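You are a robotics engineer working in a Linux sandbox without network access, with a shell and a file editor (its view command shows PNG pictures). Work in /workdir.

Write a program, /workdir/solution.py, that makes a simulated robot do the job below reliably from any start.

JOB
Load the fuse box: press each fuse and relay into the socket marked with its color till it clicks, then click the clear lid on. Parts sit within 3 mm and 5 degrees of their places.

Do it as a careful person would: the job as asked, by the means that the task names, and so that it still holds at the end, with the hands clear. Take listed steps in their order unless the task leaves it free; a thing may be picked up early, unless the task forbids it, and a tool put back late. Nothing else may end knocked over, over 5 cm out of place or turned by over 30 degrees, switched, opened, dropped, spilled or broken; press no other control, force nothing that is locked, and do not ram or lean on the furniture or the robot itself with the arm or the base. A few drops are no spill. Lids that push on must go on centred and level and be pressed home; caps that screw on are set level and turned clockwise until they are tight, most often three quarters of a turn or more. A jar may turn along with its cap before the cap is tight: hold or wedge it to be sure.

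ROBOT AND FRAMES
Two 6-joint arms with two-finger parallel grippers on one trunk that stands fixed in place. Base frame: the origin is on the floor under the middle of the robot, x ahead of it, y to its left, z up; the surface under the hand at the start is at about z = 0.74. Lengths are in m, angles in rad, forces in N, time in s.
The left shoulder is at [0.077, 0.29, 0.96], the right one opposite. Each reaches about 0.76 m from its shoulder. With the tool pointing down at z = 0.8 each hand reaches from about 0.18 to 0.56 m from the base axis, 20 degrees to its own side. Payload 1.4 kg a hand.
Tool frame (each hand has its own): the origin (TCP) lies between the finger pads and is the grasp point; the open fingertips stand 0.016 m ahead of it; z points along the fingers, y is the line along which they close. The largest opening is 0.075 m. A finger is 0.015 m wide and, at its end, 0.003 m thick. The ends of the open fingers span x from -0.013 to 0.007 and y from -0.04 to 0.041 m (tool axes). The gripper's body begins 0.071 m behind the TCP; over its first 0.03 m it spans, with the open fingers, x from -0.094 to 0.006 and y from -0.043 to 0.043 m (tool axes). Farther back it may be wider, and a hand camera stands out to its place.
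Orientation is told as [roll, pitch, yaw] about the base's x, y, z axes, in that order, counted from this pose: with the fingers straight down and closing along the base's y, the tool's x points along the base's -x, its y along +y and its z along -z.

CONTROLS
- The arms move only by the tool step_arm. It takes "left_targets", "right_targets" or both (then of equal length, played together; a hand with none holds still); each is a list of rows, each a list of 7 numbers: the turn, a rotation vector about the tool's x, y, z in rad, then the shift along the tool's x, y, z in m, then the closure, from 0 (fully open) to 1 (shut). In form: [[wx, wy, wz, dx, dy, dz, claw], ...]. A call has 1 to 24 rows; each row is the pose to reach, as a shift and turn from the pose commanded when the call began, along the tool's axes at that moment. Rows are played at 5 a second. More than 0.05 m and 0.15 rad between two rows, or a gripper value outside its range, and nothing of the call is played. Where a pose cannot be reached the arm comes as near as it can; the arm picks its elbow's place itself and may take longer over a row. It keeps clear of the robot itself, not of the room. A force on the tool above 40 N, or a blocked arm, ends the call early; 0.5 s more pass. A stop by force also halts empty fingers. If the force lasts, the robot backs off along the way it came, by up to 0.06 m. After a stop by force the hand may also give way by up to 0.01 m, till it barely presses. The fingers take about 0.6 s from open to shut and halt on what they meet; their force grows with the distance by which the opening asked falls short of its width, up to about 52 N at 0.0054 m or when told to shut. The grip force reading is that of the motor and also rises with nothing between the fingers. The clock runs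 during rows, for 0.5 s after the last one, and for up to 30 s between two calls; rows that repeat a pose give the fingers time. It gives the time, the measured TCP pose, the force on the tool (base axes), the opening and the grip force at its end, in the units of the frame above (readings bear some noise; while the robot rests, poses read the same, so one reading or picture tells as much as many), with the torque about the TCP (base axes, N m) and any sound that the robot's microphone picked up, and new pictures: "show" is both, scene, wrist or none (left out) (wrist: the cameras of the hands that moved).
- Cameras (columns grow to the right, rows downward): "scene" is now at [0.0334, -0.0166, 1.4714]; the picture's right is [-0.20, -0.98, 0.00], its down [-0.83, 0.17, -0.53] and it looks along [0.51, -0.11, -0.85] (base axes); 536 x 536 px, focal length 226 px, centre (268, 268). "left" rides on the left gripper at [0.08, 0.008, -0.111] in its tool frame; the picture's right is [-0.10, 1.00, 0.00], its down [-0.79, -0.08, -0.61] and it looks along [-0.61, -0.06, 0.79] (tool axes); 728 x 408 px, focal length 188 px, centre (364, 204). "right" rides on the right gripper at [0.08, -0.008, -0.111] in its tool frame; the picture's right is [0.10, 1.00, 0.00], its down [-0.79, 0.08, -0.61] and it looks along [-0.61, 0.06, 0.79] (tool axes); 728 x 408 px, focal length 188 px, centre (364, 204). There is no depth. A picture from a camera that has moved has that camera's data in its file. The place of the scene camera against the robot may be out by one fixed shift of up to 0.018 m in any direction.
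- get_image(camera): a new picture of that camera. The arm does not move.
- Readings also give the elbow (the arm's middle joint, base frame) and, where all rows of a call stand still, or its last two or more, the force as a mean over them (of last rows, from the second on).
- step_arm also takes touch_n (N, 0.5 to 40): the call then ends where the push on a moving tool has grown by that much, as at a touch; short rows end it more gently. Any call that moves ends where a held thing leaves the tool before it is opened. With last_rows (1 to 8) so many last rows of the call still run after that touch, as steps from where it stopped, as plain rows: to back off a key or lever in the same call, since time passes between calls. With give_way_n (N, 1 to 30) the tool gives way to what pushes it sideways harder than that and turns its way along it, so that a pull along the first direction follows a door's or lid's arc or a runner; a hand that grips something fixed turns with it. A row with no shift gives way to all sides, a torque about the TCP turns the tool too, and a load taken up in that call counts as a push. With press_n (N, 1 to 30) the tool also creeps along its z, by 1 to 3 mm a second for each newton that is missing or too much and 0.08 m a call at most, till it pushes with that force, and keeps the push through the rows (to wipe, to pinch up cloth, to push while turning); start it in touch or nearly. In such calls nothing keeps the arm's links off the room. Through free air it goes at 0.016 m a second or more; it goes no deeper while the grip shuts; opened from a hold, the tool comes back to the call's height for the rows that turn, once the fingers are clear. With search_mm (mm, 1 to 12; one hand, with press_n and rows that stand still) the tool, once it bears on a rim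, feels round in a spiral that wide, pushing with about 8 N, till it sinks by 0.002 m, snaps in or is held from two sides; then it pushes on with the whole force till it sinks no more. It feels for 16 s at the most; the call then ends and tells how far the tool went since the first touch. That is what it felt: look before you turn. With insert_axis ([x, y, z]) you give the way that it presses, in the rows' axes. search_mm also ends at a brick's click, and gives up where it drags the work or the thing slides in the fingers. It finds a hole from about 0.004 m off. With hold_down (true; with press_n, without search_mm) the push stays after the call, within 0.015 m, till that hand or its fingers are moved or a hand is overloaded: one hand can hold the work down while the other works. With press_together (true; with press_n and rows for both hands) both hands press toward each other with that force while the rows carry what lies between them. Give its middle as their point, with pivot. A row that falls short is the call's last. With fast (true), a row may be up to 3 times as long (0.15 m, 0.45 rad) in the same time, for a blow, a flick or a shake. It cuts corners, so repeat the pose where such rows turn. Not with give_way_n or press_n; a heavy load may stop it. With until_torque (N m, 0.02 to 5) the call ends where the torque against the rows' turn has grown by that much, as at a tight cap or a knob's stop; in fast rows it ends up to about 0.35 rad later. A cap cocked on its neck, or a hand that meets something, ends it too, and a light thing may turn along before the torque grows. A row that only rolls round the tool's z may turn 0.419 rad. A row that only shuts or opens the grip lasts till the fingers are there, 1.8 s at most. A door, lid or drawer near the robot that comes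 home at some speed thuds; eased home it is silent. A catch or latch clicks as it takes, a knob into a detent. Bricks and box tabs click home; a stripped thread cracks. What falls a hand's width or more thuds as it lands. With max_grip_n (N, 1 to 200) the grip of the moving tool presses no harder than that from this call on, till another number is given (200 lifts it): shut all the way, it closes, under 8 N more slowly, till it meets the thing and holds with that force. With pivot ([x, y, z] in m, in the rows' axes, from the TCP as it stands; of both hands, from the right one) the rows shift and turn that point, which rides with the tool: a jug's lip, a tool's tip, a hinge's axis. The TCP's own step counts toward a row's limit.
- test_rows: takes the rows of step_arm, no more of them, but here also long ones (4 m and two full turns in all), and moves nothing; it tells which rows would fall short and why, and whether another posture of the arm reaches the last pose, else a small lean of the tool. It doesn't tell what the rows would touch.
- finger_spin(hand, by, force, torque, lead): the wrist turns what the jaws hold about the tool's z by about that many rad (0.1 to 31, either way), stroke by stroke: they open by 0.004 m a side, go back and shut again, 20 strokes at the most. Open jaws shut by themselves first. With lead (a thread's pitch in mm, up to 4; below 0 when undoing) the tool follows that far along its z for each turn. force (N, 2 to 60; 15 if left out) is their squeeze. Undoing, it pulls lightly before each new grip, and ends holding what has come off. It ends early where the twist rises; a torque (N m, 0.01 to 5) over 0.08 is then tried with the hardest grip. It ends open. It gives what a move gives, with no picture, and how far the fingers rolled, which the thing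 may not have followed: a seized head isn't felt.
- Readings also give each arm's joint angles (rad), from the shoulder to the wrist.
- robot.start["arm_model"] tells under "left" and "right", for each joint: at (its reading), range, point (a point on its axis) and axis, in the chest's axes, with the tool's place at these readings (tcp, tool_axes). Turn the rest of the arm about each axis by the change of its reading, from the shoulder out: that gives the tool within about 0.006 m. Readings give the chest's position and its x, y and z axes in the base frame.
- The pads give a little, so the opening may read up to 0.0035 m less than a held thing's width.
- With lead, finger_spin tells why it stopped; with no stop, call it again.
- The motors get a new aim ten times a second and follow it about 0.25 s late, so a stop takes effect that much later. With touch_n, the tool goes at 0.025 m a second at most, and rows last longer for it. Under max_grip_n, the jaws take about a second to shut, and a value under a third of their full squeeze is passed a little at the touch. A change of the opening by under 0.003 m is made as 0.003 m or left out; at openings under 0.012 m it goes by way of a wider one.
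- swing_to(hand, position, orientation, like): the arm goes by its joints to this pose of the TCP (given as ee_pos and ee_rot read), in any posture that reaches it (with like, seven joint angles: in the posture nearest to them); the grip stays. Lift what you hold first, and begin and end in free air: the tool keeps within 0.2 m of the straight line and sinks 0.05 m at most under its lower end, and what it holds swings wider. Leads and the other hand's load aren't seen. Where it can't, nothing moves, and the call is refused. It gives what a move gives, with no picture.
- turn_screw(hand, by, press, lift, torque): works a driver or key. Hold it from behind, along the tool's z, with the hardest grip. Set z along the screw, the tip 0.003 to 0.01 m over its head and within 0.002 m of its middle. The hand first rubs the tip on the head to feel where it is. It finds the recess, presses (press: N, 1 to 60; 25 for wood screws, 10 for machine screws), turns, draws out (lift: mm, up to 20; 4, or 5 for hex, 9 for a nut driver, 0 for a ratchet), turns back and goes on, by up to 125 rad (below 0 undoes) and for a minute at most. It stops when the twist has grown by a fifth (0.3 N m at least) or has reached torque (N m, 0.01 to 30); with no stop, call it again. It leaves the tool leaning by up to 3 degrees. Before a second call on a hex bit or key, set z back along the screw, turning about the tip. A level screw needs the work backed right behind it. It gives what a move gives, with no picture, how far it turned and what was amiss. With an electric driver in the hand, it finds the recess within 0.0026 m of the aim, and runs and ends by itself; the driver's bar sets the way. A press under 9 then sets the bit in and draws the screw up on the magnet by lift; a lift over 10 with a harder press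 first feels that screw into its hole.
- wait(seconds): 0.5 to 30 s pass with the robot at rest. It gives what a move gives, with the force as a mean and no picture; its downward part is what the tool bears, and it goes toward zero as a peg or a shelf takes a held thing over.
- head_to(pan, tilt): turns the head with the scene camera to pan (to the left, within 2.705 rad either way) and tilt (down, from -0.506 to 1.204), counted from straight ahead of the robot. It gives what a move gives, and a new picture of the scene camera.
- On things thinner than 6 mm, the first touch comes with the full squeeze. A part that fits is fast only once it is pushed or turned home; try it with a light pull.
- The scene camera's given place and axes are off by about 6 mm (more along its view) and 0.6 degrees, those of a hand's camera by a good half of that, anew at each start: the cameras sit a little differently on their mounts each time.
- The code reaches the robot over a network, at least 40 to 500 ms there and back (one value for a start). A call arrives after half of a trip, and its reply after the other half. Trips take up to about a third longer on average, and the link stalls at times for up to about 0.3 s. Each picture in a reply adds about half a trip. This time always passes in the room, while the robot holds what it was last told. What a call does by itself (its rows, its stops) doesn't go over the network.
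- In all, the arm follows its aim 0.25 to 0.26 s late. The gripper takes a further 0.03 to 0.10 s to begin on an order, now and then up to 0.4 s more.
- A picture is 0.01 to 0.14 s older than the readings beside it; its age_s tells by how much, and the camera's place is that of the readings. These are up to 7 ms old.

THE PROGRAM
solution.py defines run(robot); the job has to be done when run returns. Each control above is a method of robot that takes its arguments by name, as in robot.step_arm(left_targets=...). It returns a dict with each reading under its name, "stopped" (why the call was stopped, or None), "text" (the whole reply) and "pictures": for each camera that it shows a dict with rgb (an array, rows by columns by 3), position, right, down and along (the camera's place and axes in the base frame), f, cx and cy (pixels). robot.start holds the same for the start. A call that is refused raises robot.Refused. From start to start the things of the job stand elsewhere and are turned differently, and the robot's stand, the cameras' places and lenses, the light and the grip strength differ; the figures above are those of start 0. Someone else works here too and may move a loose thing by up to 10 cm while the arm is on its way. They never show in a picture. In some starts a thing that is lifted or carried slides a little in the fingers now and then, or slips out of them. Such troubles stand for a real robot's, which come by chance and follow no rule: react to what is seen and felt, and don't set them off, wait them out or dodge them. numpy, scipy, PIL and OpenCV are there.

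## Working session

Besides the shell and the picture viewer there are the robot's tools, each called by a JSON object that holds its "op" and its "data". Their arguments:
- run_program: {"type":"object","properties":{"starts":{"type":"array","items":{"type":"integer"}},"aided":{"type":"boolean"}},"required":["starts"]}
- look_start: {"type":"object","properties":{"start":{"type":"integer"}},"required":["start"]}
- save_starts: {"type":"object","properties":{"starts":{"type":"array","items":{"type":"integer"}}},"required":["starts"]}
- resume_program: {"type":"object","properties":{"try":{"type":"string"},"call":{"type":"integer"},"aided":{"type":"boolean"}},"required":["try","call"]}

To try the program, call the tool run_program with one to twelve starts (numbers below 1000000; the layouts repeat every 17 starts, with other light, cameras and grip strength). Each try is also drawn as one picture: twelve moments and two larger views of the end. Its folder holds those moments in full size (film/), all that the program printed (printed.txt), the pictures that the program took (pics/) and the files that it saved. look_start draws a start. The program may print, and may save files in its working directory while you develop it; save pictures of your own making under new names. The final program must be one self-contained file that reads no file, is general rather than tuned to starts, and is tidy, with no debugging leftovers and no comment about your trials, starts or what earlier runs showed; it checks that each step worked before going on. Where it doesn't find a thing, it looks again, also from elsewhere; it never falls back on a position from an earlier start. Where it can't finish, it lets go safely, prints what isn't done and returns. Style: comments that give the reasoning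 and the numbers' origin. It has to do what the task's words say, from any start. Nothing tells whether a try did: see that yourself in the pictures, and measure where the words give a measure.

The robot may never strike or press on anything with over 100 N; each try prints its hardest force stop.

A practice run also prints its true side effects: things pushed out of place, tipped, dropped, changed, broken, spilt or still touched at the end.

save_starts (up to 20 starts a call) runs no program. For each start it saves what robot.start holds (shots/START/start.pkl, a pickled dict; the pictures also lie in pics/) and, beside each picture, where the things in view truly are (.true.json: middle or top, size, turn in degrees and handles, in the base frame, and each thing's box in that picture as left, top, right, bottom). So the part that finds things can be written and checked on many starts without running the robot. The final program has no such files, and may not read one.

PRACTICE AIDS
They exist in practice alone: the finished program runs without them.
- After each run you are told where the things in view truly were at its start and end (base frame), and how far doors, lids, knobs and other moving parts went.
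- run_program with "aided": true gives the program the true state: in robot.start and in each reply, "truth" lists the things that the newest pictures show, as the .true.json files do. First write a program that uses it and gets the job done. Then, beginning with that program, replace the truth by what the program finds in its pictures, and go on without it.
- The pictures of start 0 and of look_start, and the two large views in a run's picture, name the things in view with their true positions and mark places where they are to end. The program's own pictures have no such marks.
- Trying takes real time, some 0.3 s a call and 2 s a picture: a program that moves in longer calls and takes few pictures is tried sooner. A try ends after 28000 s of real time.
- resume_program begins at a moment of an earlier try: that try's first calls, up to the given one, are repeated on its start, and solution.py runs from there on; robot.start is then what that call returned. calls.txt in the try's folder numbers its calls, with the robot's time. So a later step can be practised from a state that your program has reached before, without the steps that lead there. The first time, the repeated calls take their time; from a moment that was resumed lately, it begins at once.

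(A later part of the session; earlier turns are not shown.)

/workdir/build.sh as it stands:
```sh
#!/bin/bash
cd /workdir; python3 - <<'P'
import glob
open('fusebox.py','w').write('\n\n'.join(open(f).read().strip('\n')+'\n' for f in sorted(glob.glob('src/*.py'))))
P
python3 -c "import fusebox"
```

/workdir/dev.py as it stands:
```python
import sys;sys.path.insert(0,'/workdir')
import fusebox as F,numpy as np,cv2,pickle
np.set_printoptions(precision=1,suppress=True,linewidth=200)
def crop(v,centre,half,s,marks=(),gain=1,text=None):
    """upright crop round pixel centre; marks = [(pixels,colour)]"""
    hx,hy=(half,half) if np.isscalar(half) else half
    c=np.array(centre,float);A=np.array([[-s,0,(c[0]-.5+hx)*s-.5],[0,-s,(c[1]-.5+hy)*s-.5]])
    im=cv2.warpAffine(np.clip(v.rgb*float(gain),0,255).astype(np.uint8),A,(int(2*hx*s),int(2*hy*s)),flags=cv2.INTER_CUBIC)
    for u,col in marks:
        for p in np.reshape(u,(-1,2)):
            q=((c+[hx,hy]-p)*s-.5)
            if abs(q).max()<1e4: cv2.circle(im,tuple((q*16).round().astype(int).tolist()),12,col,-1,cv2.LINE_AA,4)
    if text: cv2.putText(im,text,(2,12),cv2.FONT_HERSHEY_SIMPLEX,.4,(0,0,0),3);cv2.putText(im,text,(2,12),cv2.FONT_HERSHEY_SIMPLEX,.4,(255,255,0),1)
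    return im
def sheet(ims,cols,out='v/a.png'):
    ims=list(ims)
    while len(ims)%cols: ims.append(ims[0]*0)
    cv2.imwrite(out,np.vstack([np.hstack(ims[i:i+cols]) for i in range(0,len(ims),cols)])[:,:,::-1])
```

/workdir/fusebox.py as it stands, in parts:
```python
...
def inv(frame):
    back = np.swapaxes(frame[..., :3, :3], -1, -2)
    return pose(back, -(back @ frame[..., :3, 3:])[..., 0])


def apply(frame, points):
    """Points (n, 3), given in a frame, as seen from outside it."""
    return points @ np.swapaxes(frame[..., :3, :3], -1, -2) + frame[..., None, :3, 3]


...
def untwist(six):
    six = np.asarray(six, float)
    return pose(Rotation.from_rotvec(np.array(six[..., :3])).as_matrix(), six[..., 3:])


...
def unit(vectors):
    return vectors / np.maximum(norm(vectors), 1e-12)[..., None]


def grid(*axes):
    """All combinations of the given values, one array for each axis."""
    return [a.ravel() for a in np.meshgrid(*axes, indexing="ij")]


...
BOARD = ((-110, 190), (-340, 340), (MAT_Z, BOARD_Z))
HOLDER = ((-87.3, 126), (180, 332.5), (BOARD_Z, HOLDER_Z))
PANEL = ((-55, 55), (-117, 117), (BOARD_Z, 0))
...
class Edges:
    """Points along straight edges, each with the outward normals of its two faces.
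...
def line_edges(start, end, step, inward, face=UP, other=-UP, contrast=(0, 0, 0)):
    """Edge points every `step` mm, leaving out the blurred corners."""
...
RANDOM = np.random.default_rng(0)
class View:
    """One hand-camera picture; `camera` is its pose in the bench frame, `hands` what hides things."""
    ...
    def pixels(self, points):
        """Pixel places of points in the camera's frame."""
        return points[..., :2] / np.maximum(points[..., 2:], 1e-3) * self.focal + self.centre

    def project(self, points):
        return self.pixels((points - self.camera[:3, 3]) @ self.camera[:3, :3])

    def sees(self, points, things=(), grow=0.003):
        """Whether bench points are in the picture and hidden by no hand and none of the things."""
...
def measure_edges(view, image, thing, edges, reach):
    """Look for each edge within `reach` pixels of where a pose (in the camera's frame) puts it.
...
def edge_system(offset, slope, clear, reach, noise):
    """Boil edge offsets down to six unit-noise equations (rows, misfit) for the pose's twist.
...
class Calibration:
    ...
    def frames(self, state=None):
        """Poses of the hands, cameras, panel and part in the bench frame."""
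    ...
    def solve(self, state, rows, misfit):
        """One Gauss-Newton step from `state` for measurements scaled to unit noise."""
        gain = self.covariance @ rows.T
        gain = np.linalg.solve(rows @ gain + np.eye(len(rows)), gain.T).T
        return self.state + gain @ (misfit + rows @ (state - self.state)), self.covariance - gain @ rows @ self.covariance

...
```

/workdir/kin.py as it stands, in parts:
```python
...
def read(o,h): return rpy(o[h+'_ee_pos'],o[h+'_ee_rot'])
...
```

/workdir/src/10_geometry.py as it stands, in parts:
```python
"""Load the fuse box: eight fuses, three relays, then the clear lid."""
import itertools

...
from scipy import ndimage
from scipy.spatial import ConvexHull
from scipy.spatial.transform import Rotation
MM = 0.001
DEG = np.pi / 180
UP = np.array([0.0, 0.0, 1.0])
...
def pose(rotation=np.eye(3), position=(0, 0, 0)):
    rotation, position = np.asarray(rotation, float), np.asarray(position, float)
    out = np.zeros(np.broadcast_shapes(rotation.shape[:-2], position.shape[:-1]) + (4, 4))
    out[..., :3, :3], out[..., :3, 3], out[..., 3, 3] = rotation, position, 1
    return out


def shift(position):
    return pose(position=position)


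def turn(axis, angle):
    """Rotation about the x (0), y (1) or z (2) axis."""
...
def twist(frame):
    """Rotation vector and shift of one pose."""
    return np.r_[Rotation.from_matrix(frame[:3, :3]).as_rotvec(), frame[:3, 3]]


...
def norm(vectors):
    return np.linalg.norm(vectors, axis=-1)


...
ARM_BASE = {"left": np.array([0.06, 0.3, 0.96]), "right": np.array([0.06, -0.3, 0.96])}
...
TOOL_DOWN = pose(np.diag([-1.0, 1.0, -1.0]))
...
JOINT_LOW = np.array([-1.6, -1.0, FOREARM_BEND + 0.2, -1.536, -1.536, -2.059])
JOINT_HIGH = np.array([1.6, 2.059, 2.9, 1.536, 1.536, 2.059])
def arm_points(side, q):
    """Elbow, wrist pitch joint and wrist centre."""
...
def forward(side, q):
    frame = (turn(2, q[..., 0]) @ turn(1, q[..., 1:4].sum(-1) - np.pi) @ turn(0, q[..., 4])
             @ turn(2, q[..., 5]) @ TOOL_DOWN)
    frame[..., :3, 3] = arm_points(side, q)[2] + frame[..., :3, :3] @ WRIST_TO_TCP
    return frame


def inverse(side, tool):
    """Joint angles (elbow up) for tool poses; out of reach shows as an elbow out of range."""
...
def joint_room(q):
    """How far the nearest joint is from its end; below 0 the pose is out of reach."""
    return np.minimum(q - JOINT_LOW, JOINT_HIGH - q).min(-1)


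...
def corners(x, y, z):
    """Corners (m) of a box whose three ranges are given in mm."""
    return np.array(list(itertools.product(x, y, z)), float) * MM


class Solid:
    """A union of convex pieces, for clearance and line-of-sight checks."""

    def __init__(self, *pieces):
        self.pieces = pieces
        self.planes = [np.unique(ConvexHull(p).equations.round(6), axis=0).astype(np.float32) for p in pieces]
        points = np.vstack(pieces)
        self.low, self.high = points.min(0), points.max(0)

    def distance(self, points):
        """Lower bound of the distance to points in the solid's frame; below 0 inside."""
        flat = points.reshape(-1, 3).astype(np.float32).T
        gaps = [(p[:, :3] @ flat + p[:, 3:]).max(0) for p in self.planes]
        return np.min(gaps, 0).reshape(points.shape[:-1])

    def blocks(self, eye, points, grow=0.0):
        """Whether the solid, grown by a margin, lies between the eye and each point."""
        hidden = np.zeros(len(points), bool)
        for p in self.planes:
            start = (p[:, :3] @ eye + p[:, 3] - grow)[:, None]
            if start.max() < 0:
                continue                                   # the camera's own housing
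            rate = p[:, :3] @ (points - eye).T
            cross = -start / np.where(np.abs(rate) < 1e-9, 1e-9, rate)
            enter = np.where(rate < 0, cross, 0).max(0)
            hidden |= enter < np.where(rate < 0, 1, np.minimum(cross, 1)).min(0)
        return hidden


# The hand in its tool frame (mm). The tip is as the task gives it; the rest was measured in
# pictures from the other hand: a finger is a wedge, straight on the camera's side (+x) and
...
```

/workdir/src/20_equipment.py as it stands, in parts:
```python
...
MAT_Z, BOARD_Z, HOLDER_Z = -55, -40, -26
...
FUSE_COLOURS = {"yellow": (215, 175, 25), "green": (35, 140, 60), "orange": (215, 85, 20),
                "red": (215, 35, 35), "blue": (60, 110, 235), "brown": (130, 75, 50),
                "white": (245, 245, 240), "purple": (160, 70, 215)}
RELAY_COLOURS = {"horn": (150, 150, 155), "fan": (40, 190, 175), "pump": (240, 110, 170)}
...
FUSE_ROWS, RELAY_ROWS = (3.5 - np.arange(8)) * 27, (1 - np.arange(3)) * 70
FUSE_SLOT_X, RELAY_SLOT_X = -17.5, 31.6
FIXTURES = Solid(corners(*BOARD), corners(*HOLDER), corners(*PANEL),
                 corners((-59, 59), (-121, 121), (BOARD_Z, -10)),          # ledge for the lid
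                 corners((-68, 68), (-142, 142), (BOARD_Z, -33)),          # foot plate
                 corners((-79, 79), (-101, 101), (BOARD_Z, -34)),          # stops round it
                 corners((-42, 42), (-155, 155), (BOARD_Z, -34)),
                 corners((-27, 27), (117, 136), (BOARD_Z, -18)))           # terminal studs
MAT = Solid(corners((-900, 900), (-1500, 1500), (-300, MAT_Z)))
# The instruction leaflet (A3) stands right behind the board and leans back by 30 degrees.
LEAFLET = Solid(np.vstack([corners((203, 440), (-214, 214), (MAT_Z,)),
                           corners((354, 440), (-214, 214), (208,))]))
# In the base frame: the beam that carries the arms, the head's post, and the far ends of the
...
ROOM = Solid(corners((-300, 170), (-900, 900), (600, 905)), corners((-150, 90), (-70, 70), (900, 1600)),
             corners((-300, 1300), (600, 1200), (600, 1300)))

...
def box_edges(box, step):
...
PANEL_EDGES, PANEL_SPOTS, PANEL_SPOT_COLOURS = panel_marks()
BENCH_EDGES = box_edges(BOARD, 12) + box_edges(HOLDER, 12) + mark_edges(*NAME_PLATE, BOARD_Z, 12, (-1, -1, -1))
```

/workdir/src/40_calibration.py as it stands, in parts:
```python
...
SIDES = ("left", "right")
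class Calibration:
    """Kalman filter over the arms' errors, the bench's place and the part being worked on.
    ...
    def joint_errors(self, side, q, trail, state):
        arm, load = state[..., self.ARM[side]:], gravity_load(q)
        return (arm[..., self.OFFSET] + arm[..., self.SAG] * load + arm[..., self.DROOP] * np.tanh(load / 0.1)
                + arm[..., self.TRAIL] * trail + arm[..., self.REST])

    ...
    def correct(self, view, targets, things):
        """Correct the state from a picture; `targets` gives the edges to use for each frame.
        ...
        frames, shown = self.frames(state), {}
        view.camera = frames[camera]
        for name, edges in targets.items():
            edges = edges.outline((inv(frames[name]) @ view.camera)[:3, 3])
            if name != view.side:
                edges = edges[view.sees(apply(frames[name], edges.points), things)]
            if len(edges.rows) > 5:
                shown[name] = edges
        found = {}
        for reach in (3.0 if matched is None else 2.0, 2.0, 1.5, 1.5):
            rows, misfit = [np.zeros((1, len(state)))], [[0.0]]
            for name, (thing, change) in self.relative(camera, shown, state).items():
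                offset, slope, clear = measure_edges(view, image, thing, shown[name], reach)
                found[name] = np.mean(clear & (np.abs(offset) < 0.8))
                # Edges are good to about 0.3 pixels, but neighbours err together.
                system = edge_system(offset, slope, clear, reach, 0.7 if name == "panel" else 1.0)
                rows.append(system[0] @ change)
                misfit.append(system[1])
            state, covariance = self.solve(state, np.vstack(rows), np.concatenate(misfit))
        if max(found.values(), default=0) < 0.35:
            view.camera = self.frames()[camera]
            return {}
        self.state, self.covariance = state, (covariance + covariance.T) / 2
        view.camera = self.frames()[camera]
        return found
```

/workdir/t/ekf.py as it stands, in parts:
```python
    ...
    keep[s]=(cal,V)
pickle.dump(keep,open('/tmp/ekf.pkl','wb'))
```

```bash
cd /workdir; cat > t/fing.py <<'P'
from dev import *
from scipy.optimize import least_squares
K=pickle.load(open('/tmp/ekf.pkl','rb'))
G=[]
for s in K:
    cal,V=K[s];fr=cal.frames()
    for h in F.SIDES:
        i=cal.MOUNT+cal.ARM[h];G.append((F.inv(fr[h])@fr[h+' camera'],cal.covariance[np.ix_(i,i)],[v for v in V if v.side==h]))
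def edges(p):
    e=F.Edges([])
    for s in (1,-1):
        y=s*37.5
        e+=F.line_edges((p[0],y,8),(p[1],y,-22),3,(0,s,0))
        e+=F.line_edges((7,y+s*p[2],15),(7,y+s*p[3],-8),3,(0,-s,0))+F.line_edges((7,y+s*p[4],-10),(7,y+s*p[5],-31),3,(0,-s,0))
    return e
p=np.array([-14,-43,3.2,7,7.5,15.]);D=np.zeros((6,6))
for it,reach in enumerate((3,3,2,2,1.5)):
    obs=[]
    for (M,P,V),d in zip(G,D):
        T=F.inv(M@F.untwist(d));e=edges(p);r=[F.measure_edges(v,v.rgb.astype(np.float32),T,e,reach) for v in V]
        off=np.nanmedian([np.where(x[2],x[0],np.nan) for x in r],0);u=V[0].pixels(F.apply(T,e.points));al=F.unit(V[0].pixels(F.apply(T,e.points+1e-4*e.along))-u);n=np.c_[-al[:,1],al[:,0]];n*=np.sign(((V[0].pixels(F.apply(T,e.points+1e-4*e.inward))-u)*n).sum(1))[:,None]
        obs.append((u+np.nan_to_num(off)[:,None]*n,n,np.isfinite(off)))
    n0=len(e.rows)
    def res(x):
        e=edges(p);e2=edges(x[:6])
        if len(e2.rows)!=n0: return res0*10
        return np.concatenate([np.r_[((V[0].pixels(F.apply(F.inv(M@F.untwist(d)),e2.points))-u)*n).sum(1)*ok/.5,np.linalg.solve(np.linalg.cholesky(P),d)] for (M,P,V),d,(u,n,ok) in zip(G,x[6:].reshape(6,6)*1e-3,obs)])
    res0=res(np.r_[p,D.ravel()*1e3]);r=least_squares(res,np.r_[p,D.ravel()*1e3],loss='soft_l1');p=r.x[:6];D=r.x[6:].reshape(6,6)*1e-3
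print(p.round(2),r.fun.std());print(D*1e3);print(r.fun.reshape(6,-1).mean(0)*.5)
P
./py t/fing.py
```

```text
[-10.1 -32.6   1.2   6.2   5.4  14.4] 0.4720798825470216
[[ 0.   0.1  0.2 -0.1 -0.5  0.8]
 [-0.1  0.   0.1  0.3  0.2  0.2]
 [ 0.   0.   0.  -0.2 -0.3  0.8]
 [ 0.1  0.   0.1  0.3 -0.5  1.2]
 [ 0.   0.1  0.2 -0.1 -0.   0.2]
 [ 0.2  0.1  0.1  0.4  0.1  0.5]]
[ 0.4  0.3  0.5  0.5  0.4  0.3  0.2  0.1  0.1 -0.  -0.  -0.1 -0.1  0.4  0.4  0.3  0.1  0.1  0.  -0.1 -0.1  0.2  0.1  0.1  0.1  0.  -0.  -0.1 -0.   0.2  0.2  0.4  0.3  0.3  0.2  0.2  0.   0.1 -0.1
 -0.1 -0.3 -0.2  0.4  0.4  0.3  0.2  0.1  0.  -0.1 -0.2  0.2  0.   0.1 -0.   0.   0.   0.  -0.1  0.   0.   0.   0.2 -0.2  0.6]
```

```bash
cd /workdir; python3 - <<'P'
s=open('src/10_geometry.py').read()
a=s.index('class Solid:');b=s.index('    def distance')
s=s[:a]+'''class Solid:
    """A union of convex pieces, for clearance and line-of-sight checks.

    `points` lie along its edges, `step` mm apart (one value, or one for each piece).
    """

    def __init__(self, *pieces, step=10):
        self.planes, points = [], []
        for piece, spacing in zip(pieces, np.broadcast_to(step, len(pieces))):
            planes = np.unique(ConvexHull(piece).equations.round(6), axis=0)
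            touches = np.abs(piece @ planes[:, :3].T + planes[:, 3]) < 1e-5
            self.planes.append(planes.astype(np.float32))
            points += [np.linspace(piece[i], piece[j], 2 + int(norm(piece[i] - piece[j]) / (spacing * MM)))
                       for i, j in itertools.combinations(range(len(piece)), 2) if (touches[i] & touches[j]).sum() > 1]
        self.points = np.unique(np.vstack(points).round(6), axis=0)
        self.low, self.high = self.points.min(0), self.points.max(0)
        self.box = corners(*np.c_[self.low, self.high] / MM)

'''+s[b:]
a=s.index('# The hand in its tool frame')
s=s[:a]+'''def within(points, low, high):
    return ((points > low) & (points < high)).all(-1)


def clearance(points, things, limit=0.03):
    """Least distance (up to a limit) from each set of points (..., n, 3) to (pose, solid) things."""
    flat = points.reshape(-1, 3).astype(np.float32)
    gaps = np.full(len(flat), limit, np.float32)
    for frame, solid in things:
        box = apply(frame, solid.box)
        low, high = box.min(0) - limit, box.max(0) + limit
        near = np.flatnonzero((flat[:, 2] < high[2]) & (flat[:, 1] < high[1]) & (flat[:, 1] > low[1]))
        near = near[within(flat[near], low, high)]
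        if len(near):
            gaps[near] = np.minimum(gaps[near], solid.distance(apply(inv(frame), flat[near])))
    return gaps.reshape(points.shape[:-1]).min(-1)


def separation(frames, solid, things, limit=0.03):
    """Least distance (up to a limit) between the things and a solid in each of a stack of poses."""
    others, gaps = np.vstack([apply(frame, thing.points) for frame, thing in things]), []
    for i in range(0, len(frames), 200):
        chunk = frames[i:i + 200]
        points = apply(chunk, solid.points)
        near = others[within(others, points.min((0, 1)) - limit, points.max((0, 1)) + limit)]
        gaps.append(clearance(points, things, limit))
        if len(near):
            gaps[-1] = np.minimum(gaps[-1], clearance(apply(inv(chunk), near), [(np.eye(4), solid)], limit))
    return np.concatenate(gaps + [[]])


# The hand in its tool frame (mm). The tip is as the task gives it; the rest was measured in
# pictures from the other hand: a finger is a wedge, straight on the camera's side (+x) and
# flaring at 45 degrees on the other. Rows: z, least x, thickness.
FINGER_FRONT, FINGER_TIP, FULL_OPENING = 7, 16, 0.075
FINGER_PROFILE = [(16, -11, 3), (-10, -31, 7.5), (-31, -52, 15), (-52, -97, 24), (-71, -97, 26)]
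HAND_PIECES = [corners((-100, 10), (-50, 50), (-84, -52)),           # body and finger racks
               corners((-75, -13), (-31, 31), (-140, -84)),          # grip motor
               corners((-110, 22), (-66, 66), (-270, -135)),         # wrist motors, at any roll
               corners((-15, 75), (-12, 12), (-117, -105)),          # camera stalk
               np.array([(x, y, z) for x, z in ((88, -103), (105, -124), (88, -137), (71, -116))
                         for y in (-30, 30)]) * MM]                  # camera
LINK_RADIUS = 0.045
LINK = Solid(corners((-40, 40), (-40, 40), (-30, 290)), step=40)


@functools.cache
def hand_solid(opening_mm):
    fingers = []
    for sign, cuts in itertools.product((1, -1), zip(FINGER_PROFILE, FINGER_PROFILE[1:])):
        fingers.append(np.vstack([corners((back, FINGER_FRONT), sign * (opening_mm / 2 + np.array([0, thick])), (z,))
                                  for z, back, thick in cuts]))
    return Solid(*fingers, *HAND_PIECES, step=[5, 12, 25, 40] * 2 + [25] * len(HAND_PIECES))


def hand_shape(opening):
    return hand_solid(round(float(opening) / MM))
'''
s=s.replace("import itertools","import functools\nimport itertools").replace("from scipy.spatial import ConvexHull","from scipy.sparse.csgraph import dijkstra\nfrom scipy.spatial import ConvexHull")
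open('src/10_geometry.py','w').write(s)
s=open('src/20_equipment.py').read()
s=s.replace("(-300, MAT_Z)))","(-300, MAT_Z)), step=9999)").replace("corners((354, 440), (-214, 214), (208,))]))","corners((354, 440), (-214, 214), (208,))]), step=25)").replace("(600, 1200), (600, 1300)))","(600, 1200), (600, 1300)), step=200)").replace("(BOARD_Z, -18)))           # terminal","(BOARD_Z, -18)), step=15)  # terminal")
s+='''

def finger_edges():
    """Outline of the fully open fingers as their own camera sees it."""
    edges = Edges([])
    for sign in (1, -1):
        y = sign * FULL_OPENING / 2 / MM
        edges += line_edges((-10.1, y, 8), (-32.6, y, -22), 4, (0, sign, 0))
        edges += line_edges((7, y + sign * 1.4, 15), (7, y + sign * 5.9, -8), 3, (0, -sign, 0))
        edges += line_edges((7, y + sign * 5.5, -10), (7, y + sign * 14.4, -31), 4, (0, -sign, 0))
    return edges


FINGER_EDGES = finger_edges()


class Part:
    """A fuse or relay. Its frame: origin in the middle of the body, z toward the head, x along the slots."""

    def __init__(self, name, kind, colour, slot):
        self.name, self.kind, self.colour = name, kind, np.array(colour, float)
        if kind == "fuse":
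            half, self.pin_length = np.array([14.6, 4.45, 10.8]), 12.5
            self.pins = [((x - 4, x + 4), (-0.5, 0.5)) for x in (-8.15, 8.15)]
        else:
            half, self.pin_length = np.array([14.0, 14.0, 12.75]), 11.5
            self.pins = [((x - 3.15, x + 3.15), (y - 0.5, y + 0.5)) for x in (-8, 8) for y in (-8, 8)]
        box = np.c_[-half, half]
        self.pins = [(x, y, (-half[2] - self.pin_length, -half[2])) for x, y in self.pins]
        self.half, self.body, self.edges = half * MM, Solid(corners(*box), step=6), box_edges(box, 2.5)
        self.solid = Solid(corners(*box), *[corners(*pin) for pin in self.pins], step=[6] + [13] * len(self.pins))
        self.socket = shift(np.r_[slot, half[2]] * MM)        # seated, in the panel's frame
        self.pose = None                                      # in the bench frame, or in the hand that holds it
        self.seated = False

    def __str__(self):
        return f"{self.name} {self.kind}"


def all_parts():
    return ([Part(name, "fuse", colour, (FUSE_SLOT_X, y)) for (name, colour), y in zip(FUSE_COLOURS.items(), FUSE_ROWS)]
            + [Part(name, "relay", colour, (RELAY_SLOT_X, y)) for (name, colour), y in zip(RELAY_COLOURS.items(), RELAY_ROWS)])
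'''
open('src/20_equipment.py','w').write(s)
s=open('src/40_calibration.py').read()
s=s.replace('''                system = edge_system(offset, slope, clear, reach, 0.7 if name == "panel" else 1.0)''','''                system = edge_system(offset, slope, clear, reach, {"panel": 0.7, view.side: 2.0}.get(name, 1.0))''')
s=s.replace('''        if max(found.values(), default=0) < 0.35:''','''        if max((share for name, share in found.items() if name != view.side), default=0) < 0.4:''')
s=s.replace('''        found = {}
        for reach''','''        found = {}
        for reach''')
open('src/40_calibration.py','w').write(s)
P
cat > src/50_motion.py <<'P'
# ---------------------------------------------------------------- moving the arms

class Setback(Exception):
    """A step did not work out; the caller looks again and tries anew."""


def other(side):
    return SIDES[side == "left"]


def reported_pose(reply, side):
    return pose(Rotation.from_euler("xyz", reply[side + "_ee_rot"]).as_matrix(), reply[side + "_ee_pos"]) @ TOOL_DOWN


class Hand:
    """What is known of one arm besides its calibration."""

    # Friction makes each joint stop this far (rad) short of its aim, whichever way it moves.
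    DEAD_BAND = np.array([4.0, 14.0, 9.0, 10.5, 9.0, 7.0]) * 1e-3

    def __init__(self):
        self.aim = None                   # the commanded pose; None after a stop has changed it
        self.heading = np.zeros(6)        # the way each joint was last driven, -1 to 1
        self.band = self.DEAD_BAND.copy()
        self.claw, self.opening, self.force = 0.0, FULL_OPENING, np.zeros(3)
        self.held = None


class Rig:
    """Both arms, moved in true poses of the bench frame and kept clear of what is known to be there."""

    PARKED = {"left": np.array([0.1, -0.15, 1.75, 1.35, 0, 0]), "right": np.array([-0.1, -0.15, 1.75, 1.35, 0, 0])}
    TRAVEL_MARGIN = 0.012

    def __init__(self, robot):
        self.robot, self.hands, self.loose, mounts = robot, {side: Hand() for side in SIDES}, [], {}
        for side in SIDES:
            picture = robot.start["pictures"][side]
            axes = Rotation.from_matrix(np.c_[picture["right"], picture["down"], picture["along"]]).as_matrix()
            mounts[side] = inv(reported_pose(robot.start, side)) @ pose(axes, picture["position"])
        # The search for the panel starts from the middle of the table in front of the robot.
        self.calibration = Calibration(mounts, shift([0.5, -0.12, 0.74 - MAT_Z * MM]))
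        self.unseen = [(np.eye(4), Solid(corners((-900, 900), (-1500, 1500), (-300, 50)), step=9999))]
        self.absorb(robot.start)

    def absorb(self, reply):
        for side, hand in self.hands.items():
            self.calibration.follow(side, inverse(side, reported_pose(reply, side)))
            hand.opening, hand.force = reply[side + "_width"], np.array(reply[side + "_force"])
        self.frames = self.calibration.frames()
        return reply

    # ---- true angles and readings

    def angles(self, side, tool=None):
        """True joint angles for tool poses, or for the present one."""
        return inverse(side, inv(self.frames[side + " base"]) @ (self.frames[side] if tool is None else tool))

    def tool(self, side, angles):
        return self.frames[side + " base"] @ forward(side, angles)

    def readings(self, side, angles):
        """What the motors will read when the joints truly stand at these angles."""
        calibration = self.calibration
        trail = np.clip(calibration.trail[side] + (angles - self.angles(side)) / 0.004, -1, 1)
        return angles - calibration.joint_errors(side, angles, trail, calibration.state)

    def room(self, side, tool):
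        """Joint travel left at tool poses, less what the friction lead takes."""
        angles = self.angles(side, tool)
        offset = self.calibration.state[Calibration.OFFSET + Calibration.ARM[side]]
        return np.minimum(joint_room(angles), joint_room(angles - offset) - 0.025)

    # ---- obstacles

    def arm_shapes(self, side):
        hand, base = self.hands[side], self.frames[side + " base"]
        shapes = [(self.frames[side], hand_shape(hand.opening))]
        if hand.held:
            shapes.append((self.frames[side] @ hand.held.pose, hand.held.solid))
        joints = [ARM_BASE[side]] + arm_points(side, self.angles(side))
        for a, b in zip(joints, joints[1:3]):
            across = unit(np.cross(UP, joints[3] - joints[0]))
            shapes.append((base @ pose(np.c_[np.cross(across, unit(b - a)), across, unit(b - a)], a), LINK))
        return shapes

    def resting(self, but=()):
        held = [hand.held for hand in self.hands.values()]
        return [(thing.pose, thing.solid) for thing in self.loose
                if thing.pose is not None and thing not in held and thing not in but]

    def scenery(self, but=()):
        fixed = [(np.eye(4), solid) for solid in (MAT, FIXTURES, LEAFLET)] + [(self.frames["base"], ROOM)]
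        return fixed + self.unseen + self.resting(but)

    def gaps(self, side, angles, things):
        """Clearance of the arm, with what it holds, at each of a stack of true angles."""
        hand, tools = self.hands[side], self.tool(side, angles)
        gaps = separation(tools, hand_shape(hand.opening), things)
        if hand.held:
            gaps = np.minimum(gaps, separation(tools @ hand.held.pose, hand.held.solid, things))
        elbow, wrist, _ = arm_points(side, angles)
        forearm = apply(self.frames[side + " base"], np.linspace(elbow, wrist, 6, axis=1))
        return np.minimum(gaps, clearance(forearm, things, LINK_RADIUS + 0.03) - LINK_RADIUS)

    def route(self, side, goal):
        """Corners of a clear path in joint space, from a lazily checked road map; or None."""
        things, start = self.scenery() + self.arm_shapes(other(side)), self.angles(side)
        lever = np.array([0.5, 0.5, 0.4, 0.25, 0.2, 0.12])
        end_gaps = self.gaps(side, np.array([start, goal]), things)

        def passable(a, b):
            points = np.linspace(a, b, 3 + int(np.abs(b - a) @ lever / 0.012))
            # An end that is itself close to something may be left and reached all the same.
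            need = np.minimum(*[gap - 0.001 + 0.08 * np.abs(points - end) @ lever
                                for gap, end in zip(end_gaps, (start, goal))])
            return (self.gaps(side, points, things) > np.minimum(need, self.TRAVEL_MARGIN)).all()

        if passable(start, goal):
            return np.array([start, goal])
        for count in (60, 250):
            ends = self.tool(side, np.array([start, goal]))
            raised = self.angles(side, np.concatenate([shift(UP * h) @ ends for h in (0.03, 0.07, 0.13)]
                                                      + [ends @ shift(-UP * h) for h in (0.04, 0.1)]))
            mixes = RANDOM.dirichlet([0.6, 0.6, 0.4], count) @ np.array([start, goal, self.PARKED[side]])
            nodes = np.vstack([raised, self.PARKED[side], mixes + RANDOM.normal(size=(count, 6)) * 0.2])
            nodes = nodes[joint_room(nodes) > 0.09]
            nodes = np.vstack([start, goal, nodes[self.gaps(side, nodes, things) > 1.5 * self.TRAVEL_MARGIN]])
            cost = norm((nodes[:, None] - nodes) * lever) + 0.02
            checked = set()
            for _ in range(count):
                distance, back = dijkstra(cost, indices=0, return_predecessors=True)
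                if np.isinf(distance[1]):
                    break
                path = [1]
                while path[-1]:
                    path.append(back[path[-1]])
                for i, j in zip(path, path[1:]):
                    if (i, j) not in checked and not passable(nodes[i], nodes[j]):
                        cost[i, j] = cost[j, i] = np.inf
                        break
                    checked.add((i, j))
                else:
                    return nodes[path[::-1]]
        return None

    # ---- commands

    def know_aim(self, side):
        """Rows count from the commanded pose. A swing to where the hand is makes that known."""
        hand = self.hands[side]
        if hand.aim is None:
            hand.aim, hand.heading = forward(side, self.calibration.q[side]), np.zeros(6)
            angles = Rotation.from_matrix((hand.aim @ TOOL_DOWN)[:3, :3]).as_euler("xyz")
            try:
                self.absorb(self.robot.swing_to(hand=side, position=hand.aim[:3, 3].tolist(), orientation=angles.tolist()))
            except self.robot.Refused:
                pass                     # close by the other hand; a stop leaves the aim about here anyway

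    def send(self, side, aims, claws=None, **options):
        """Command poses, one a row. Returns the last reply; a stop ends it early."""
        self.know_aim(side)
        hand = self.hands[side]
        claws = np.broadcast_to(hand.claw if claws is None else claws, len(aims))
        for i in range(0, len(aims), 24):
            rows = [[*twist(inv(hand.aim) @ aim).tolist(), float(claw)] for aim, claw in zip(aims[i:i + 24], claws[i:])]
            reply = self.absorb(self.robot.step_arm(**{side + "_targets": rows}, **options))
            hand.aim, hand.claw = aims[i + len(rows) - 1], rows[-1][6]
            reply["cut short"] = bool(reply["stopped"]) or "out of reach" in reply["text"]
            if reply["cut short"] or "press_n" in options:
                hand.aim = None
                break
        return reply

    def follow(self, side, path, pace=1.0, **options):
        """Move through true joint angles, each joint aiming ahead by its dead band.

        `pace` is the share of the top speed. The end is eased so that no joint overshoots.
        """
        self.know_aim(side)
        hand, now = self.hands[side], self.calibration.q[side]
        path = np.vstack([np.linspace(a, b, 8, endpoint=False) for a, b in zip(path, path[1:])] + [path[-1]])
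        tools = forward(side, path)
        steps = np.array([twist(step) for step in inv(tools[:-1]) @ tools[1:]])
        # A row may be 0.15 rad and 0.05 m long; a third of that is left for the lead.
        length = np.r_[0, np.cumsum(np.maximum(norm(steps[:, :3]) / 0.105, norm(steps[:, 3:]) / 0.032) / pace + 1e-9)]
        speed = np.r_[0.4, np.ones(int(length[-1])), 0.45, 0.15]
        stations = np.cumsum(speed) / speed.sum() * length[-1]
        goals = self.readings(side, np.stack([np.interp(stations, length, column) for column in path.T], -1))
        aims, heading = [], 0.7 * hand.heading
        for before, goal in zip(np.vstack([now, goals]), goals):
            heading = np.clip(heading + (goal - before) / 0.0005, -1, 1)
            aims.append(np.clip(goal + heading * hand.band, JOINT_LOW - [0, 0, 0.1, 0, 0, 0] + 0.003, JOINT_HIGH - 0.003))
        hand.heading = heading
        return self.send(side, forward(side, np.array(aims)), **options)

    def travel(self, side, goal, **options):
        """Go to true joint angles by a clear path."""
        path = self.route(side, goal)
        if path is None:
            raise Setback(f"no clear path for the {side} arm")
        if self.follow(side, path, **options)["cut short"]:
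            raise Setback(f"the {side} arm was stopped on its way")

    def straight(self, start, goal, count=8):
        """Tool poses along a straight line."""
        return start @ untwist(np.linspace(0, 1, count)[:, None] * twist(inv(start) @ goal))

    def slide(self, side, goal, pace=0.4, **options):
        """Move the tool along a straight line."""
        return self.follow(side, self.angles(side, self.straight(self.frames[side], goal)), pace, **options)

    def grip(self, side, opening, **options):
        """Set the fingers; 0 shuts them on what is between them."""
        self.know_aim(side)
        return self.send(side, [self.hands[side].aim], np.clip(1 - opening / FULL_OPENING, 0, 1), **options)

    # ---- looking

    def look(self, side, targets=None):
        """Take a picture with one hand's camera, and let it correct the calibration."""
        view = View(self.robot.get_image(camera=side)["pictures"][side], side)
        view.hands = self.arm_shapes(side)[:2 if self.hands[side].held else 1] + self.arm_shapes(other(side))
        targets = {"panel": PANEL_EDGES, "bench": BENCH_EDGES, **(targets or {})}
        if self.hands[side].opening > FULL_OPENING - 0.001:
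            targets[side] = FINGER_EDGES
        view.found = self.calibration.correct(view, targets, [(np.eye(4), FIXTURES)] + self.resting())
        self.frames = self.calibration.frames()
        view.hands = self.arm_shapes(side)[:1] + self.arm_shapes(other(side))
        return view

    def viewpoints(self, side, targets, distance, elevation=(40, 90), count=3000, keep=150):
        """True angles and camera poses of clear places from which a target shows beside the fingers."""
        targets = np.atleast_2d(targets)[RANDOM.integers(len(np.atleast_2d(targets)), size=count)]
        rise, bearing = RANDOM.uniform(*elevation, count) * DEG, RANDOM.uniform(-np.pi, np.pi, count)
        sight = turn(2, bearing) @ turn(1, np.pi / 2 + rise) @ turn(2, RANDOM.uniform(-np.pi, np.pi, count))
        # The fingers fill the picture's lower half; the target is put 15 to 38 degrees above the middle.
        aside = turn(0, -RANDOM.uniform(15, 38, count) * DEG) @ turn(1, RANDOM.uniform(-25, 25, count) * DEG)
        cameras = shift(targets) @ sight @ shift(-RANDOM.uniform(*distance, count)[:, None] * UP) @ np.swapaxes(
            turn(1, np.zeros(count)) @ np.swapaxes(aside, 1, 2), 1, 2)
        tools = cameras @ inv(self.frames[side + " camera"]) @ self.frames[side]
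        good = np.flatnonzero(self.room(side, tools) > 0.08)[:keep]
        angles = self.angles(side, tools[good])
        clear = self.gaps(side, angles, self.scenery() + self.arm_shapes(other(side))) > 1.3 * self.TRAVEL_MARGIN
        return angles[clear], cameras[good][clear]
P
python3 - <<'P'
s=open('/workdir/src/50_motion.py').read()
s=s.replace('''        aside = turn(0, -RANDOM.uniform(15, 38, count) * DEG) @ turn(1, RANDOM.uniform(-25, 25, count) * DEG)
        cameras = shift(targets) @ sight @ shift(-RANDOM.uniform(*distance, count)[:, None] * UP) @ np.swapaxes(
            turn(1, np.zeros(count)) @ np.swapaxes(aside, 1, 2), 1, 2)
''','''        aside = turn(1, RANDOM.uniform(-25, 25, count) * DEG) @ turn(0, -RANDOM.uniform(15, 38, count) * DEG)
        cameras = shift(targets) @ sight @ shift(-RANDOM.uniform(*distance, count)[:, None] * UP) @ aside
''')
open('/workdir/src/50_motion.py','w').write(s)
P
./build.sh
cat > t/v.py <<'P'
from dev import *
import time
class R: start=pickle.load(open('shots/0/start.pkl','rb'))
rig=F.Rig(R)
for side in F.SIDES:
    print(F.forward(side,rig.PARKED[side])[:3,3]*1e3,rig.gaps(side,np.array([rig.PARKED[side],rig.angles(side)]),rig.scenery()+rig.arm_shapes(F.other(side)))*1e3)
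    t=time.time();q,C=rig.viewpoints(side,np.zeros(3),(.2,.36));print(len(q),time.time()-t,len(F.hand_shape(.075).points))
    x=F.apply(F.inv(C),np.zeros((1,3)))[:5,0];print(x[:,:2]/x[:,2:]*188+[364,204],C[:5,:3,3]*1e3)
    for k in range(4):
        t=time.time();p=rig.route(side,q[k]);print(None if p is None else len(p),time.time()-t)
P
./py t/v.py
```

```text
[ 288.6  322.9 1029.6] [30. 30.]
33 0.04040026664733887 390
[[419.1  68.7]
 [383.  121.1]
 [369.6  84.1]
 [377.9  80.3]
 [452.5 103.2]] [[ -47.9  201.   277.2]
 [-150.9   96.2  277.8]
 [ -36.1   71.2  236.2]
 [   9.6  231.4  274.6]
 [ -37.4   66.8  297.7]]
2 0.007022380828857422
2 0.0072765350341796875
2 0.008531570434570312
2 0.008272409439086914
[ 288.6 -322.9 1029.6] [30. 30.]
74 0.022954225540161133 390
[[303.5 129.3]
 [397.8 100.2]
 [367.  148.4]
 [375.9 134.1]
 [402.9 144.2]] [[  -6.3  -51.4  247.4]
 [-186.6 -149.7  238.1]
 [ -82.6 -128.3  306.8]
 [  -6.6   11.4  218. ]
 [ -71.9 -174.   211. ]]
2 0.008722066879272461
2 0.007155179977416992
2 0.006518363952636719
2 0.01260828971862793
```

```bash
cd /workdir; df -h . | tail -1; cat > src/60_survey.py <<'P'
# ---------------------------------------------------------------- surveying the table

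def surface_height(points):
    """Height of the mat, board, holder or panel under bench points."""
    height = np.full(points.shape[:-1], MAT_Z * MM)
    for box in np.array([BOARD, HOLDER, PANEL]) * MM:
        height[within(points[..., :2], *box[:2].T)] = box[2, 1]
    return height


def park(rig, side):
    if np.abs(rig.angles(side) - rig.PARKED[side]).max() > 0.1:
        rig.travel(side, rig.PARKED[side])


def calibrate(rig, side):
    """Look at the panel from five postures that differ as much as possible; returns the pictures."""
    postures, views = [rig.PARKED[side]], []
    for _ in range(14):
        unsure = np.sqrt(rig.calibration.covariance.diagonal()[Calibration.BENCH[3:]])
        lost = unsure.max() > 0.02
        target = RANDOM.normal(size=3) * unsure * (0.6 if len(postures) > 1 else 0)
        angles, _ = rig.viewpoints(side, target, (0.27, 0.36) if lost else (0.19, 0.34), (55 if lost else 35, 90), 9000)
        if not len(angles):
            continue
        novelty = norm((angles[:, None] - postures) * [2, 2, 1.5, 1, 1, 0.6]).min(1)
        postures.append(angles[novelty.argmax() if views else novelty.argmin()])
        rig.travel(side, postures[-1])
        view = rig.look(side)
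        if view.found.get("panel", 0) > 0.55:
            views.append(view)
        if len(views) == 5:
            return views
    raise Setback(f"the {side} camera does not find the fuse panel")


def table_spots(rig):
    """Bench points, 35 mm apart, that cover the table as far as the arms reach."""
    x, y = grid(np.arange(0.27, 0.8, 0.035), np.arange(-0.62, 0.43, 0.035))
    spots = apply(rig.frames["base"], np.c_[x, y, 0 * x + 0.74])
    spots[:, 2] = surface_height(spots) + 0.008
    return spots[LEAFLET.distance(spots) > 0.005]


def sharpness(view, spots):
    """Pixels for each mm of table at the spots, 0 where they are hidden."""
    middle = view.project(spots)
    dx, dy = (view.project(spots + step) - middle for step in np.eye(3)[:2] * MM)
    scale = np.sqrt(np.abs(dx[:, 0] * dy[:, 1] - dx[:, 1] * dy[:, 0]))
    slant = unit(view.camera[:3, 3] - spots)[:, 2]
    return scale * (slant > 0.45) * view.sees(spots, [(np.eye(4), FIXTURES), (np.eye(4), LEAFLET)])


def cover(rig, side, spots, views, most, need=2.0):
    """Take pictures, the most useful first, till each spot has been seen well `need` times."""
    def worth(view):
        return np.clip((sharpness(view, spots) - 0.35) / 0.45, 0, 1)     # 0.8 px/mm shows a fuse's blades

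    missing = need - sum(worth(view) for view in views)
    trial = View(rig.robot.start["pictures"][side], side)
    to_tool, taken = inv(rig.frames[side + " camera"]) @ rig.frames[side], []
    while len(taken) < most and (missing > 0.3).any():
        angles, cameras = rig.viewpoints(side, spots[missing > 0.3], (0.17, 0.33), (35, 90), 4000)
        gains = []
        for goal, trial.camera in zip(angles, cameras):
            trial.hands = [(trial.camera @ to_tool, hand_shape(rig.hands[side].opening))]
            gains.append(np.minimum(worth(trial), np.maximum(missing, 0) ** 2 / need).sum()
                         / (4 + np.abs(goal - rig.angles(side)).max()) * 4)
        if max(gains, default=0) < 0.02 * len(spots):
            break
        rig.travel(side, angles[np.argmax(gains)])
        taken.append(rig.look(side))
        missing = missing - worth(taken[-1])
    return taken


def survey(rig):
    """Calibrate both arms and picture the whole table."""
    views = []
    park(rig, "left")
    for side in SIDES[::-1]:
        views += calibrate(rig, side)
        spots = table_spots(rig)
        across = apply(inv(rig.frames["base"]), spots)[:, 1]
        views += cover(rig, side, spots[across < -0.1] if side == "right" else spots[across > -0.3], views, 6)
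        park(rig, side)
    return views
P
./build.sh
cat > hooks.py <<'P'
"""dev only: logging round the robot"""
import sys,time,pickle,copy,traceback;sys.path.insert(0,'/workdir')
import fusebox as F,numpy as np
np.set_printoptions(precision=1,suppress=True,linewidth=200)
class Proxy:
    def __init__(s,robot): s.r=robot;s.Refused=robot.Refused;s.start=robot.start;s.n=0;s.t=0;s.truth={};s.calls=[];s.note(robot.start)
    def note(s,o):
        s.t=o.get('t',s.t);s.last=o
        for x in o.get('truth') or []: s.truth[x['name']]=x
    def __getattr__(s,k):
        f=getattr(s.r,k)
        def g(**kw):
            o=f(**kw);s.n+=1;s.note(o)
            if o.get('stopped') or 'out of reach' in o['text'] or 'click' in o['text'] or 'thud' in o['text']:
                print('   [%d t=%.0f]'%(s.n,s.t),[l[:170] for l in o['text'].split('\n') if any(w in l for w in('stopped','out of reach','sound','click','thud'))])
            return o
        return g
def strip(v):
    v=copy.copy(v);v.rgb=None;v.hands=[(f,s.tag) for f,s in v.hands if hasattr(s,'tag')];return v
VIEWS=[]
_hs=F.hand_solid
def hs(mm):
    s=_hs(mm);s.tag=mm;return s
F.hand_solid=hs;F.LINK.tag='link'
_look=F.Rig.look
def look(rig,side,*a,**k):
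    before=rig.frames[side];v=_look(rig,side,*a,**k);v.n=rig.robot.n;v.innov=F.twist(F.inv(before)@rig.frames[side])*1e3
    v.frames={k:np.array(x) for k,x in rig.frames.items()};v.open={s:h.opening for s,h in rig.hands.items()}
    VIEWS.append(strip(v));return v
F.Rig.look=look
def save(**kw): pickle.dump(dict(views=VIEWS,**kw),open('log.pkl','wb'))
P
cat > solution.py <<'P'
import sys;sys.path.insert(0,'/workdir')
from hooks import *
def run(robot):
    robot=Proxy(robot);rig=F.Rig(robot);t0=time.process_time()
    V=F.survey(rig)
    for v in V: print(v.n,v.side,{k:round(float(x),2) for k,x in v.found.items()},v.innov)
    print('t',robot.t,'cpu',time.process_time()-t0);save(truth=robot.truth,cal=rig.calibration)
    rig.unseen=[];side='right';h=rig.hands[side];rng=np.random.default_rng(1)
    rig.grip(side,0);T0=F.shift([-.017,0,.06])@F.TOOL_DOWN
    rig.travel(side,rig.angles(side,T0));print('arrive',F.twist(F.inv(T0)@rig.frames[side])*1e3)
    for i in range(16):
        T=T0@F.shift(rng.normal(size=3)*[.001,.001,.003])
        q0=rig.calibration.q[side];qg=rig.readings(side,rig.angles(side,T));rig.slide(side,T)
        e=F.twist(F.inv(T)@rig.frames[side])*1e3;v=rig.look(side)
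        print('d',(qg-q0)*1e3,'err',(rig.calibration.q[side]-qg)*1e3,e[3:],'innov',v.innov[3:])
    T=F.shift([-.017,0.0135,.016])@F.TOOL_DOWN;rig.slide(side,F.shift([0,0,.004])@T)
    for d in (-1,1,3,5,8,11,14,18):
        aim=h.aim@F.shift([0,0,.003 if d<15 else .004]);o=rig.send(side,[aim]*3);v=rig.look(side)
        print('aim-read',(aim[:3,3]-F.reported_pose(o,side)[:3,3])*1e3,'F',h.force,'tip z',(rig.frames[side][2,3]-.016)*1e3,'innov',v.innov)
        if o['stopped']: break
    rig.slide(side,T0)
    save(truth=robot.truth,cal=rig.calibration)
P
```

```text
/dev/vda        252G  1.9G   80G   3% /
```

{"op": "run_program", "data": {"starts": [1], "aided": true}}

```text
start 1: the program ran to its end; ended at 171 s after 109 calls; force stops 0; side effects: none; picture: runs/009_start1/film.png
truly, at the start (base frame, m): yellow maxi fuse middle [0.515, 0.045, 0.774], turned -90.0 degrees; green maxi fuse middle [0.387, -0.205, 0.752], turned 179.0 degrees; orange maxi fuse middle [0.515, -0.029, 0.774], turned -90.0 degrees; red maxi fuse middle [0.381, -0.087, 0.751], turned 150.0 degrees; blue maxi fuse middle [0.382, -0.143, 0.752], turned 180.0 degrees; brown maxi fuse middle [0.515, 0.008, 0.774], turned -90.0 degrees; white maxi fuse middle [0.366, -0.032, 0.744], turned -168.0 degrees; purple maxi fuse middle [0.673, 0.152, 0.744], turned 96.0 degrees; horn relay middle [0.669, 0.04, 0.769], turned 129.0 degrees; fan relay middle [0.627, -0.122, 0.769], turned 121.0 degrees; pump relay middle [0.515, 0.161, 0.754], turned 50.0 degrees; fuse box lid middle [0.581, -0.548, 0.786], turned 117.0 degrees; black fuse panel middle [0.505, -0.23, 0.775], turned -90.0 degrees; fuse box parts board middle [0.545, -0.23, 0.754], turned -90.0 degrees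; mailer leaflet middle [0.617, 0.66, 0.913], turned -90.0 degrees
truly, at the end (base frame, m): yellow maxi fuse middle [0.515, 0.045, 0.774], turned -90.0 degrees; green maxi fuse middle [0.387, -0.205, 0.752], turned 179.0 degrees; orange maxi fuse middle [0.515, -0.029, 0.774], turned -90.0 degrees; red maxi fuse middle [0.381, -0.087, 0.751], turned 150.0 degrees; blue maxi fuse middle [0.382, -0.143, 0.752], turned 180.0 degrees; brown maxi fuse middle [0.515, 0.008, 0.774], turned -90.0 degrees; white maxi fuse middle [0.366, -0.032, 0.744], turned -168.0 degrees; purple maxi fuse middle [0.673, 0.152, 0.744], turned 96.0 degrees; horn relay middle [0.669, 0.04, 0.769], turned 129.0 degrees; fan relay middle [0.627, -0.122, 0.769], turned 121.0 degrees; pump relay middle [0.515, 0.161, 0.754], turned 50.0 degrees; fuse box lid middle [0.581, -0.548, 0.786], turned 117.0 degrees; black fuse panel middle [0.505, -0.23, 0.775], turned -90.0 degrees; fuse box parts board middle [0.545, -0.23, 0.754], turned -90.0 degrees; fuse box leaflet middle [0.81, -0.23, 0.873], turned -90.0 degrees
 2.1 -0.4] [ 0.6  0.6 -1. ] innov [-0.6 -0.9 -0.1]
d [ 0.4 -3.7  9.6 -7.7 -1.1 -0.4] err [-1.3  3.9 -3.2 -0.9 -0.1  1.3] [-0.6 -0.2  0.9] innov [0.5 0.1 0.5]
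d [-1.4 -8.7 11.4 -5.5 -0.7 -0.3] err [-3.5  7.  -3.2  1.   1.  -1.8] [0.1 0.3 2.1] innov [-0.   0.2  0.1]
d [ -2.8  -3.2 -14.8  17.1  -1.1   3.5] err [ 0.6  1.3  8.4 -3.7 -0.3 -1.3] [1.6 0.3 2.4] innov [-0.1 -0.5  0.3]
d [ 1.2 -9.   4.9 -4.6  0.3  1.1] err [ 2.9  9.5 -5.5  0.4  1.1  3.9] [-0.5 -0.   2.4] innov [ 0.4 -0.5  0.2]
d [-0.  -1.2 -5.6  2.2 -0.6 -2.9] err [ 0.9  3.5 -3.5  8.9 -0.8 -4.9] [ 1.1 -0.   0.2] innov [0.2 0.  0.1]
d [  6.1  -2.8  14.5 -23.    0.5   1. ] err [-4.   2.   1.2  0.6  2.6  3.9] [ 0.4 -1.3  0.9] innov [-0.4  0.3 -0.1]
d [ -9.4   6.9 -30.5  25.4  -2.    4.8] err [-0.2  1.  -4.6  4.2 -0.8  0.8] [-0.   0.8 -0.8] innov [-0.1 -0.2 -0.3]
d [  6.6 -10.7  27.9 -20.8   0.5  -7.3] err [-1.1  2.2  6.5 -9.3  2.  -1.2] [-0.4 -1.   2.6] innov [ 0.3 -0.5  0.6]
d [  3.3 -18.2  13.3   5.8  -1.2   3.1] err [-2.5  5.3  7.8  2.4 -1.   6.1] [ 2.6 -1.4  3.7] innov [0.6 0.1 0.2]
d [  6.5  -1.5  -3.1 -14.2   0.2 -10.5] err [-3.   0.8  1.  -4.  -0.6  4. ] [-0.8 -1.4  0.7] innov [-0.5  0.4 -0.3]
d [ -6.7  11.4 -25.2  22.9   0.3   1.5] err [ 0.6 -9.4 14.9 -6.6 -0.4  0.6] [ 1.7  1.  -0.2] innov [ 0.   0.2 -0.2]
d [ -4.2   5.3 -17.   12.9   0.2  -1.9] err [-1.4 -4.4  6.6 -1.5  1.  -0.4] [ 0.9 -0.7 -0.2] innov [ 0.1 -0.9  0. ]
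d [ 7.4  6.8 -3.7 -5.8 -0.3 -0.8] err [-1.4 -2.  -4.  -3.2 -1.2 -4.2] [-2.  -1.  -1.6] innov [-0.1 -0.  -0.1]
d [7.1 1.4 0.6 8.6 1.  2.3] err [-0.9  1.1 -0.4  4.5  1.   3.5] [ 0.9 -0.5  0.2] innov [0.8 0.  0.4]
aim-read [-2.1  3.6 -7.3] F [-0.1 -1.1  0.3] tip z 1.0504057987788111 innov [-0.6 -1.3 -1.2 -0.2  0.1 -0.5]
aim-read [-2.   3.2 -7.4] F [ 0.1 -1.2  0.8] tip z -1.9700168155527416 innov [-0.1 -0.4 -0.2 -0.1  0.2  0.1]
aim-read [ -2.1   3.2 -10.2] F [ 0.1 -0.1  2.8] tip z -2.1319697329592464 innov [ 0.   0.  -0.1  0.   0.  -0. ]
aim-read [ -2.2   2.9 -13. ] F [ 0.8 -1.2  4.8] tip z -2.2839062323878196 innov [-0.  -0.  -0.  -0.  -0.1 -0. ]
aim-read [ -2.3   3.1 -15.2] F [ 3.1 -0.8  5.5] tip z -2.9171753949675945 innov [ 0.5 -0.7 -0.  -0.1 -0.3 -0.2]
aim-read [ -2.3   3.  -18.1] F [ 2.  -1.   6.9] tip z -2.9109326077113447 innov [ 0.  -0.1 -0.1  0.  -0.1 -0.1]
aim-read [ -2.4   3.1 -20.9] F [3.2 0.7 8.1] tip z -2.9742533548645507 innov [-0.  -0.2 -0.1 -0.  -0.  -0.1]
aim-read [ -2.4   3.1 -24.7] F [ 2.6  0.  10.7] tip z -3.043986076174607 innov [-0.  -0.2 -0.1 -0.  -0.  -0.1]
```

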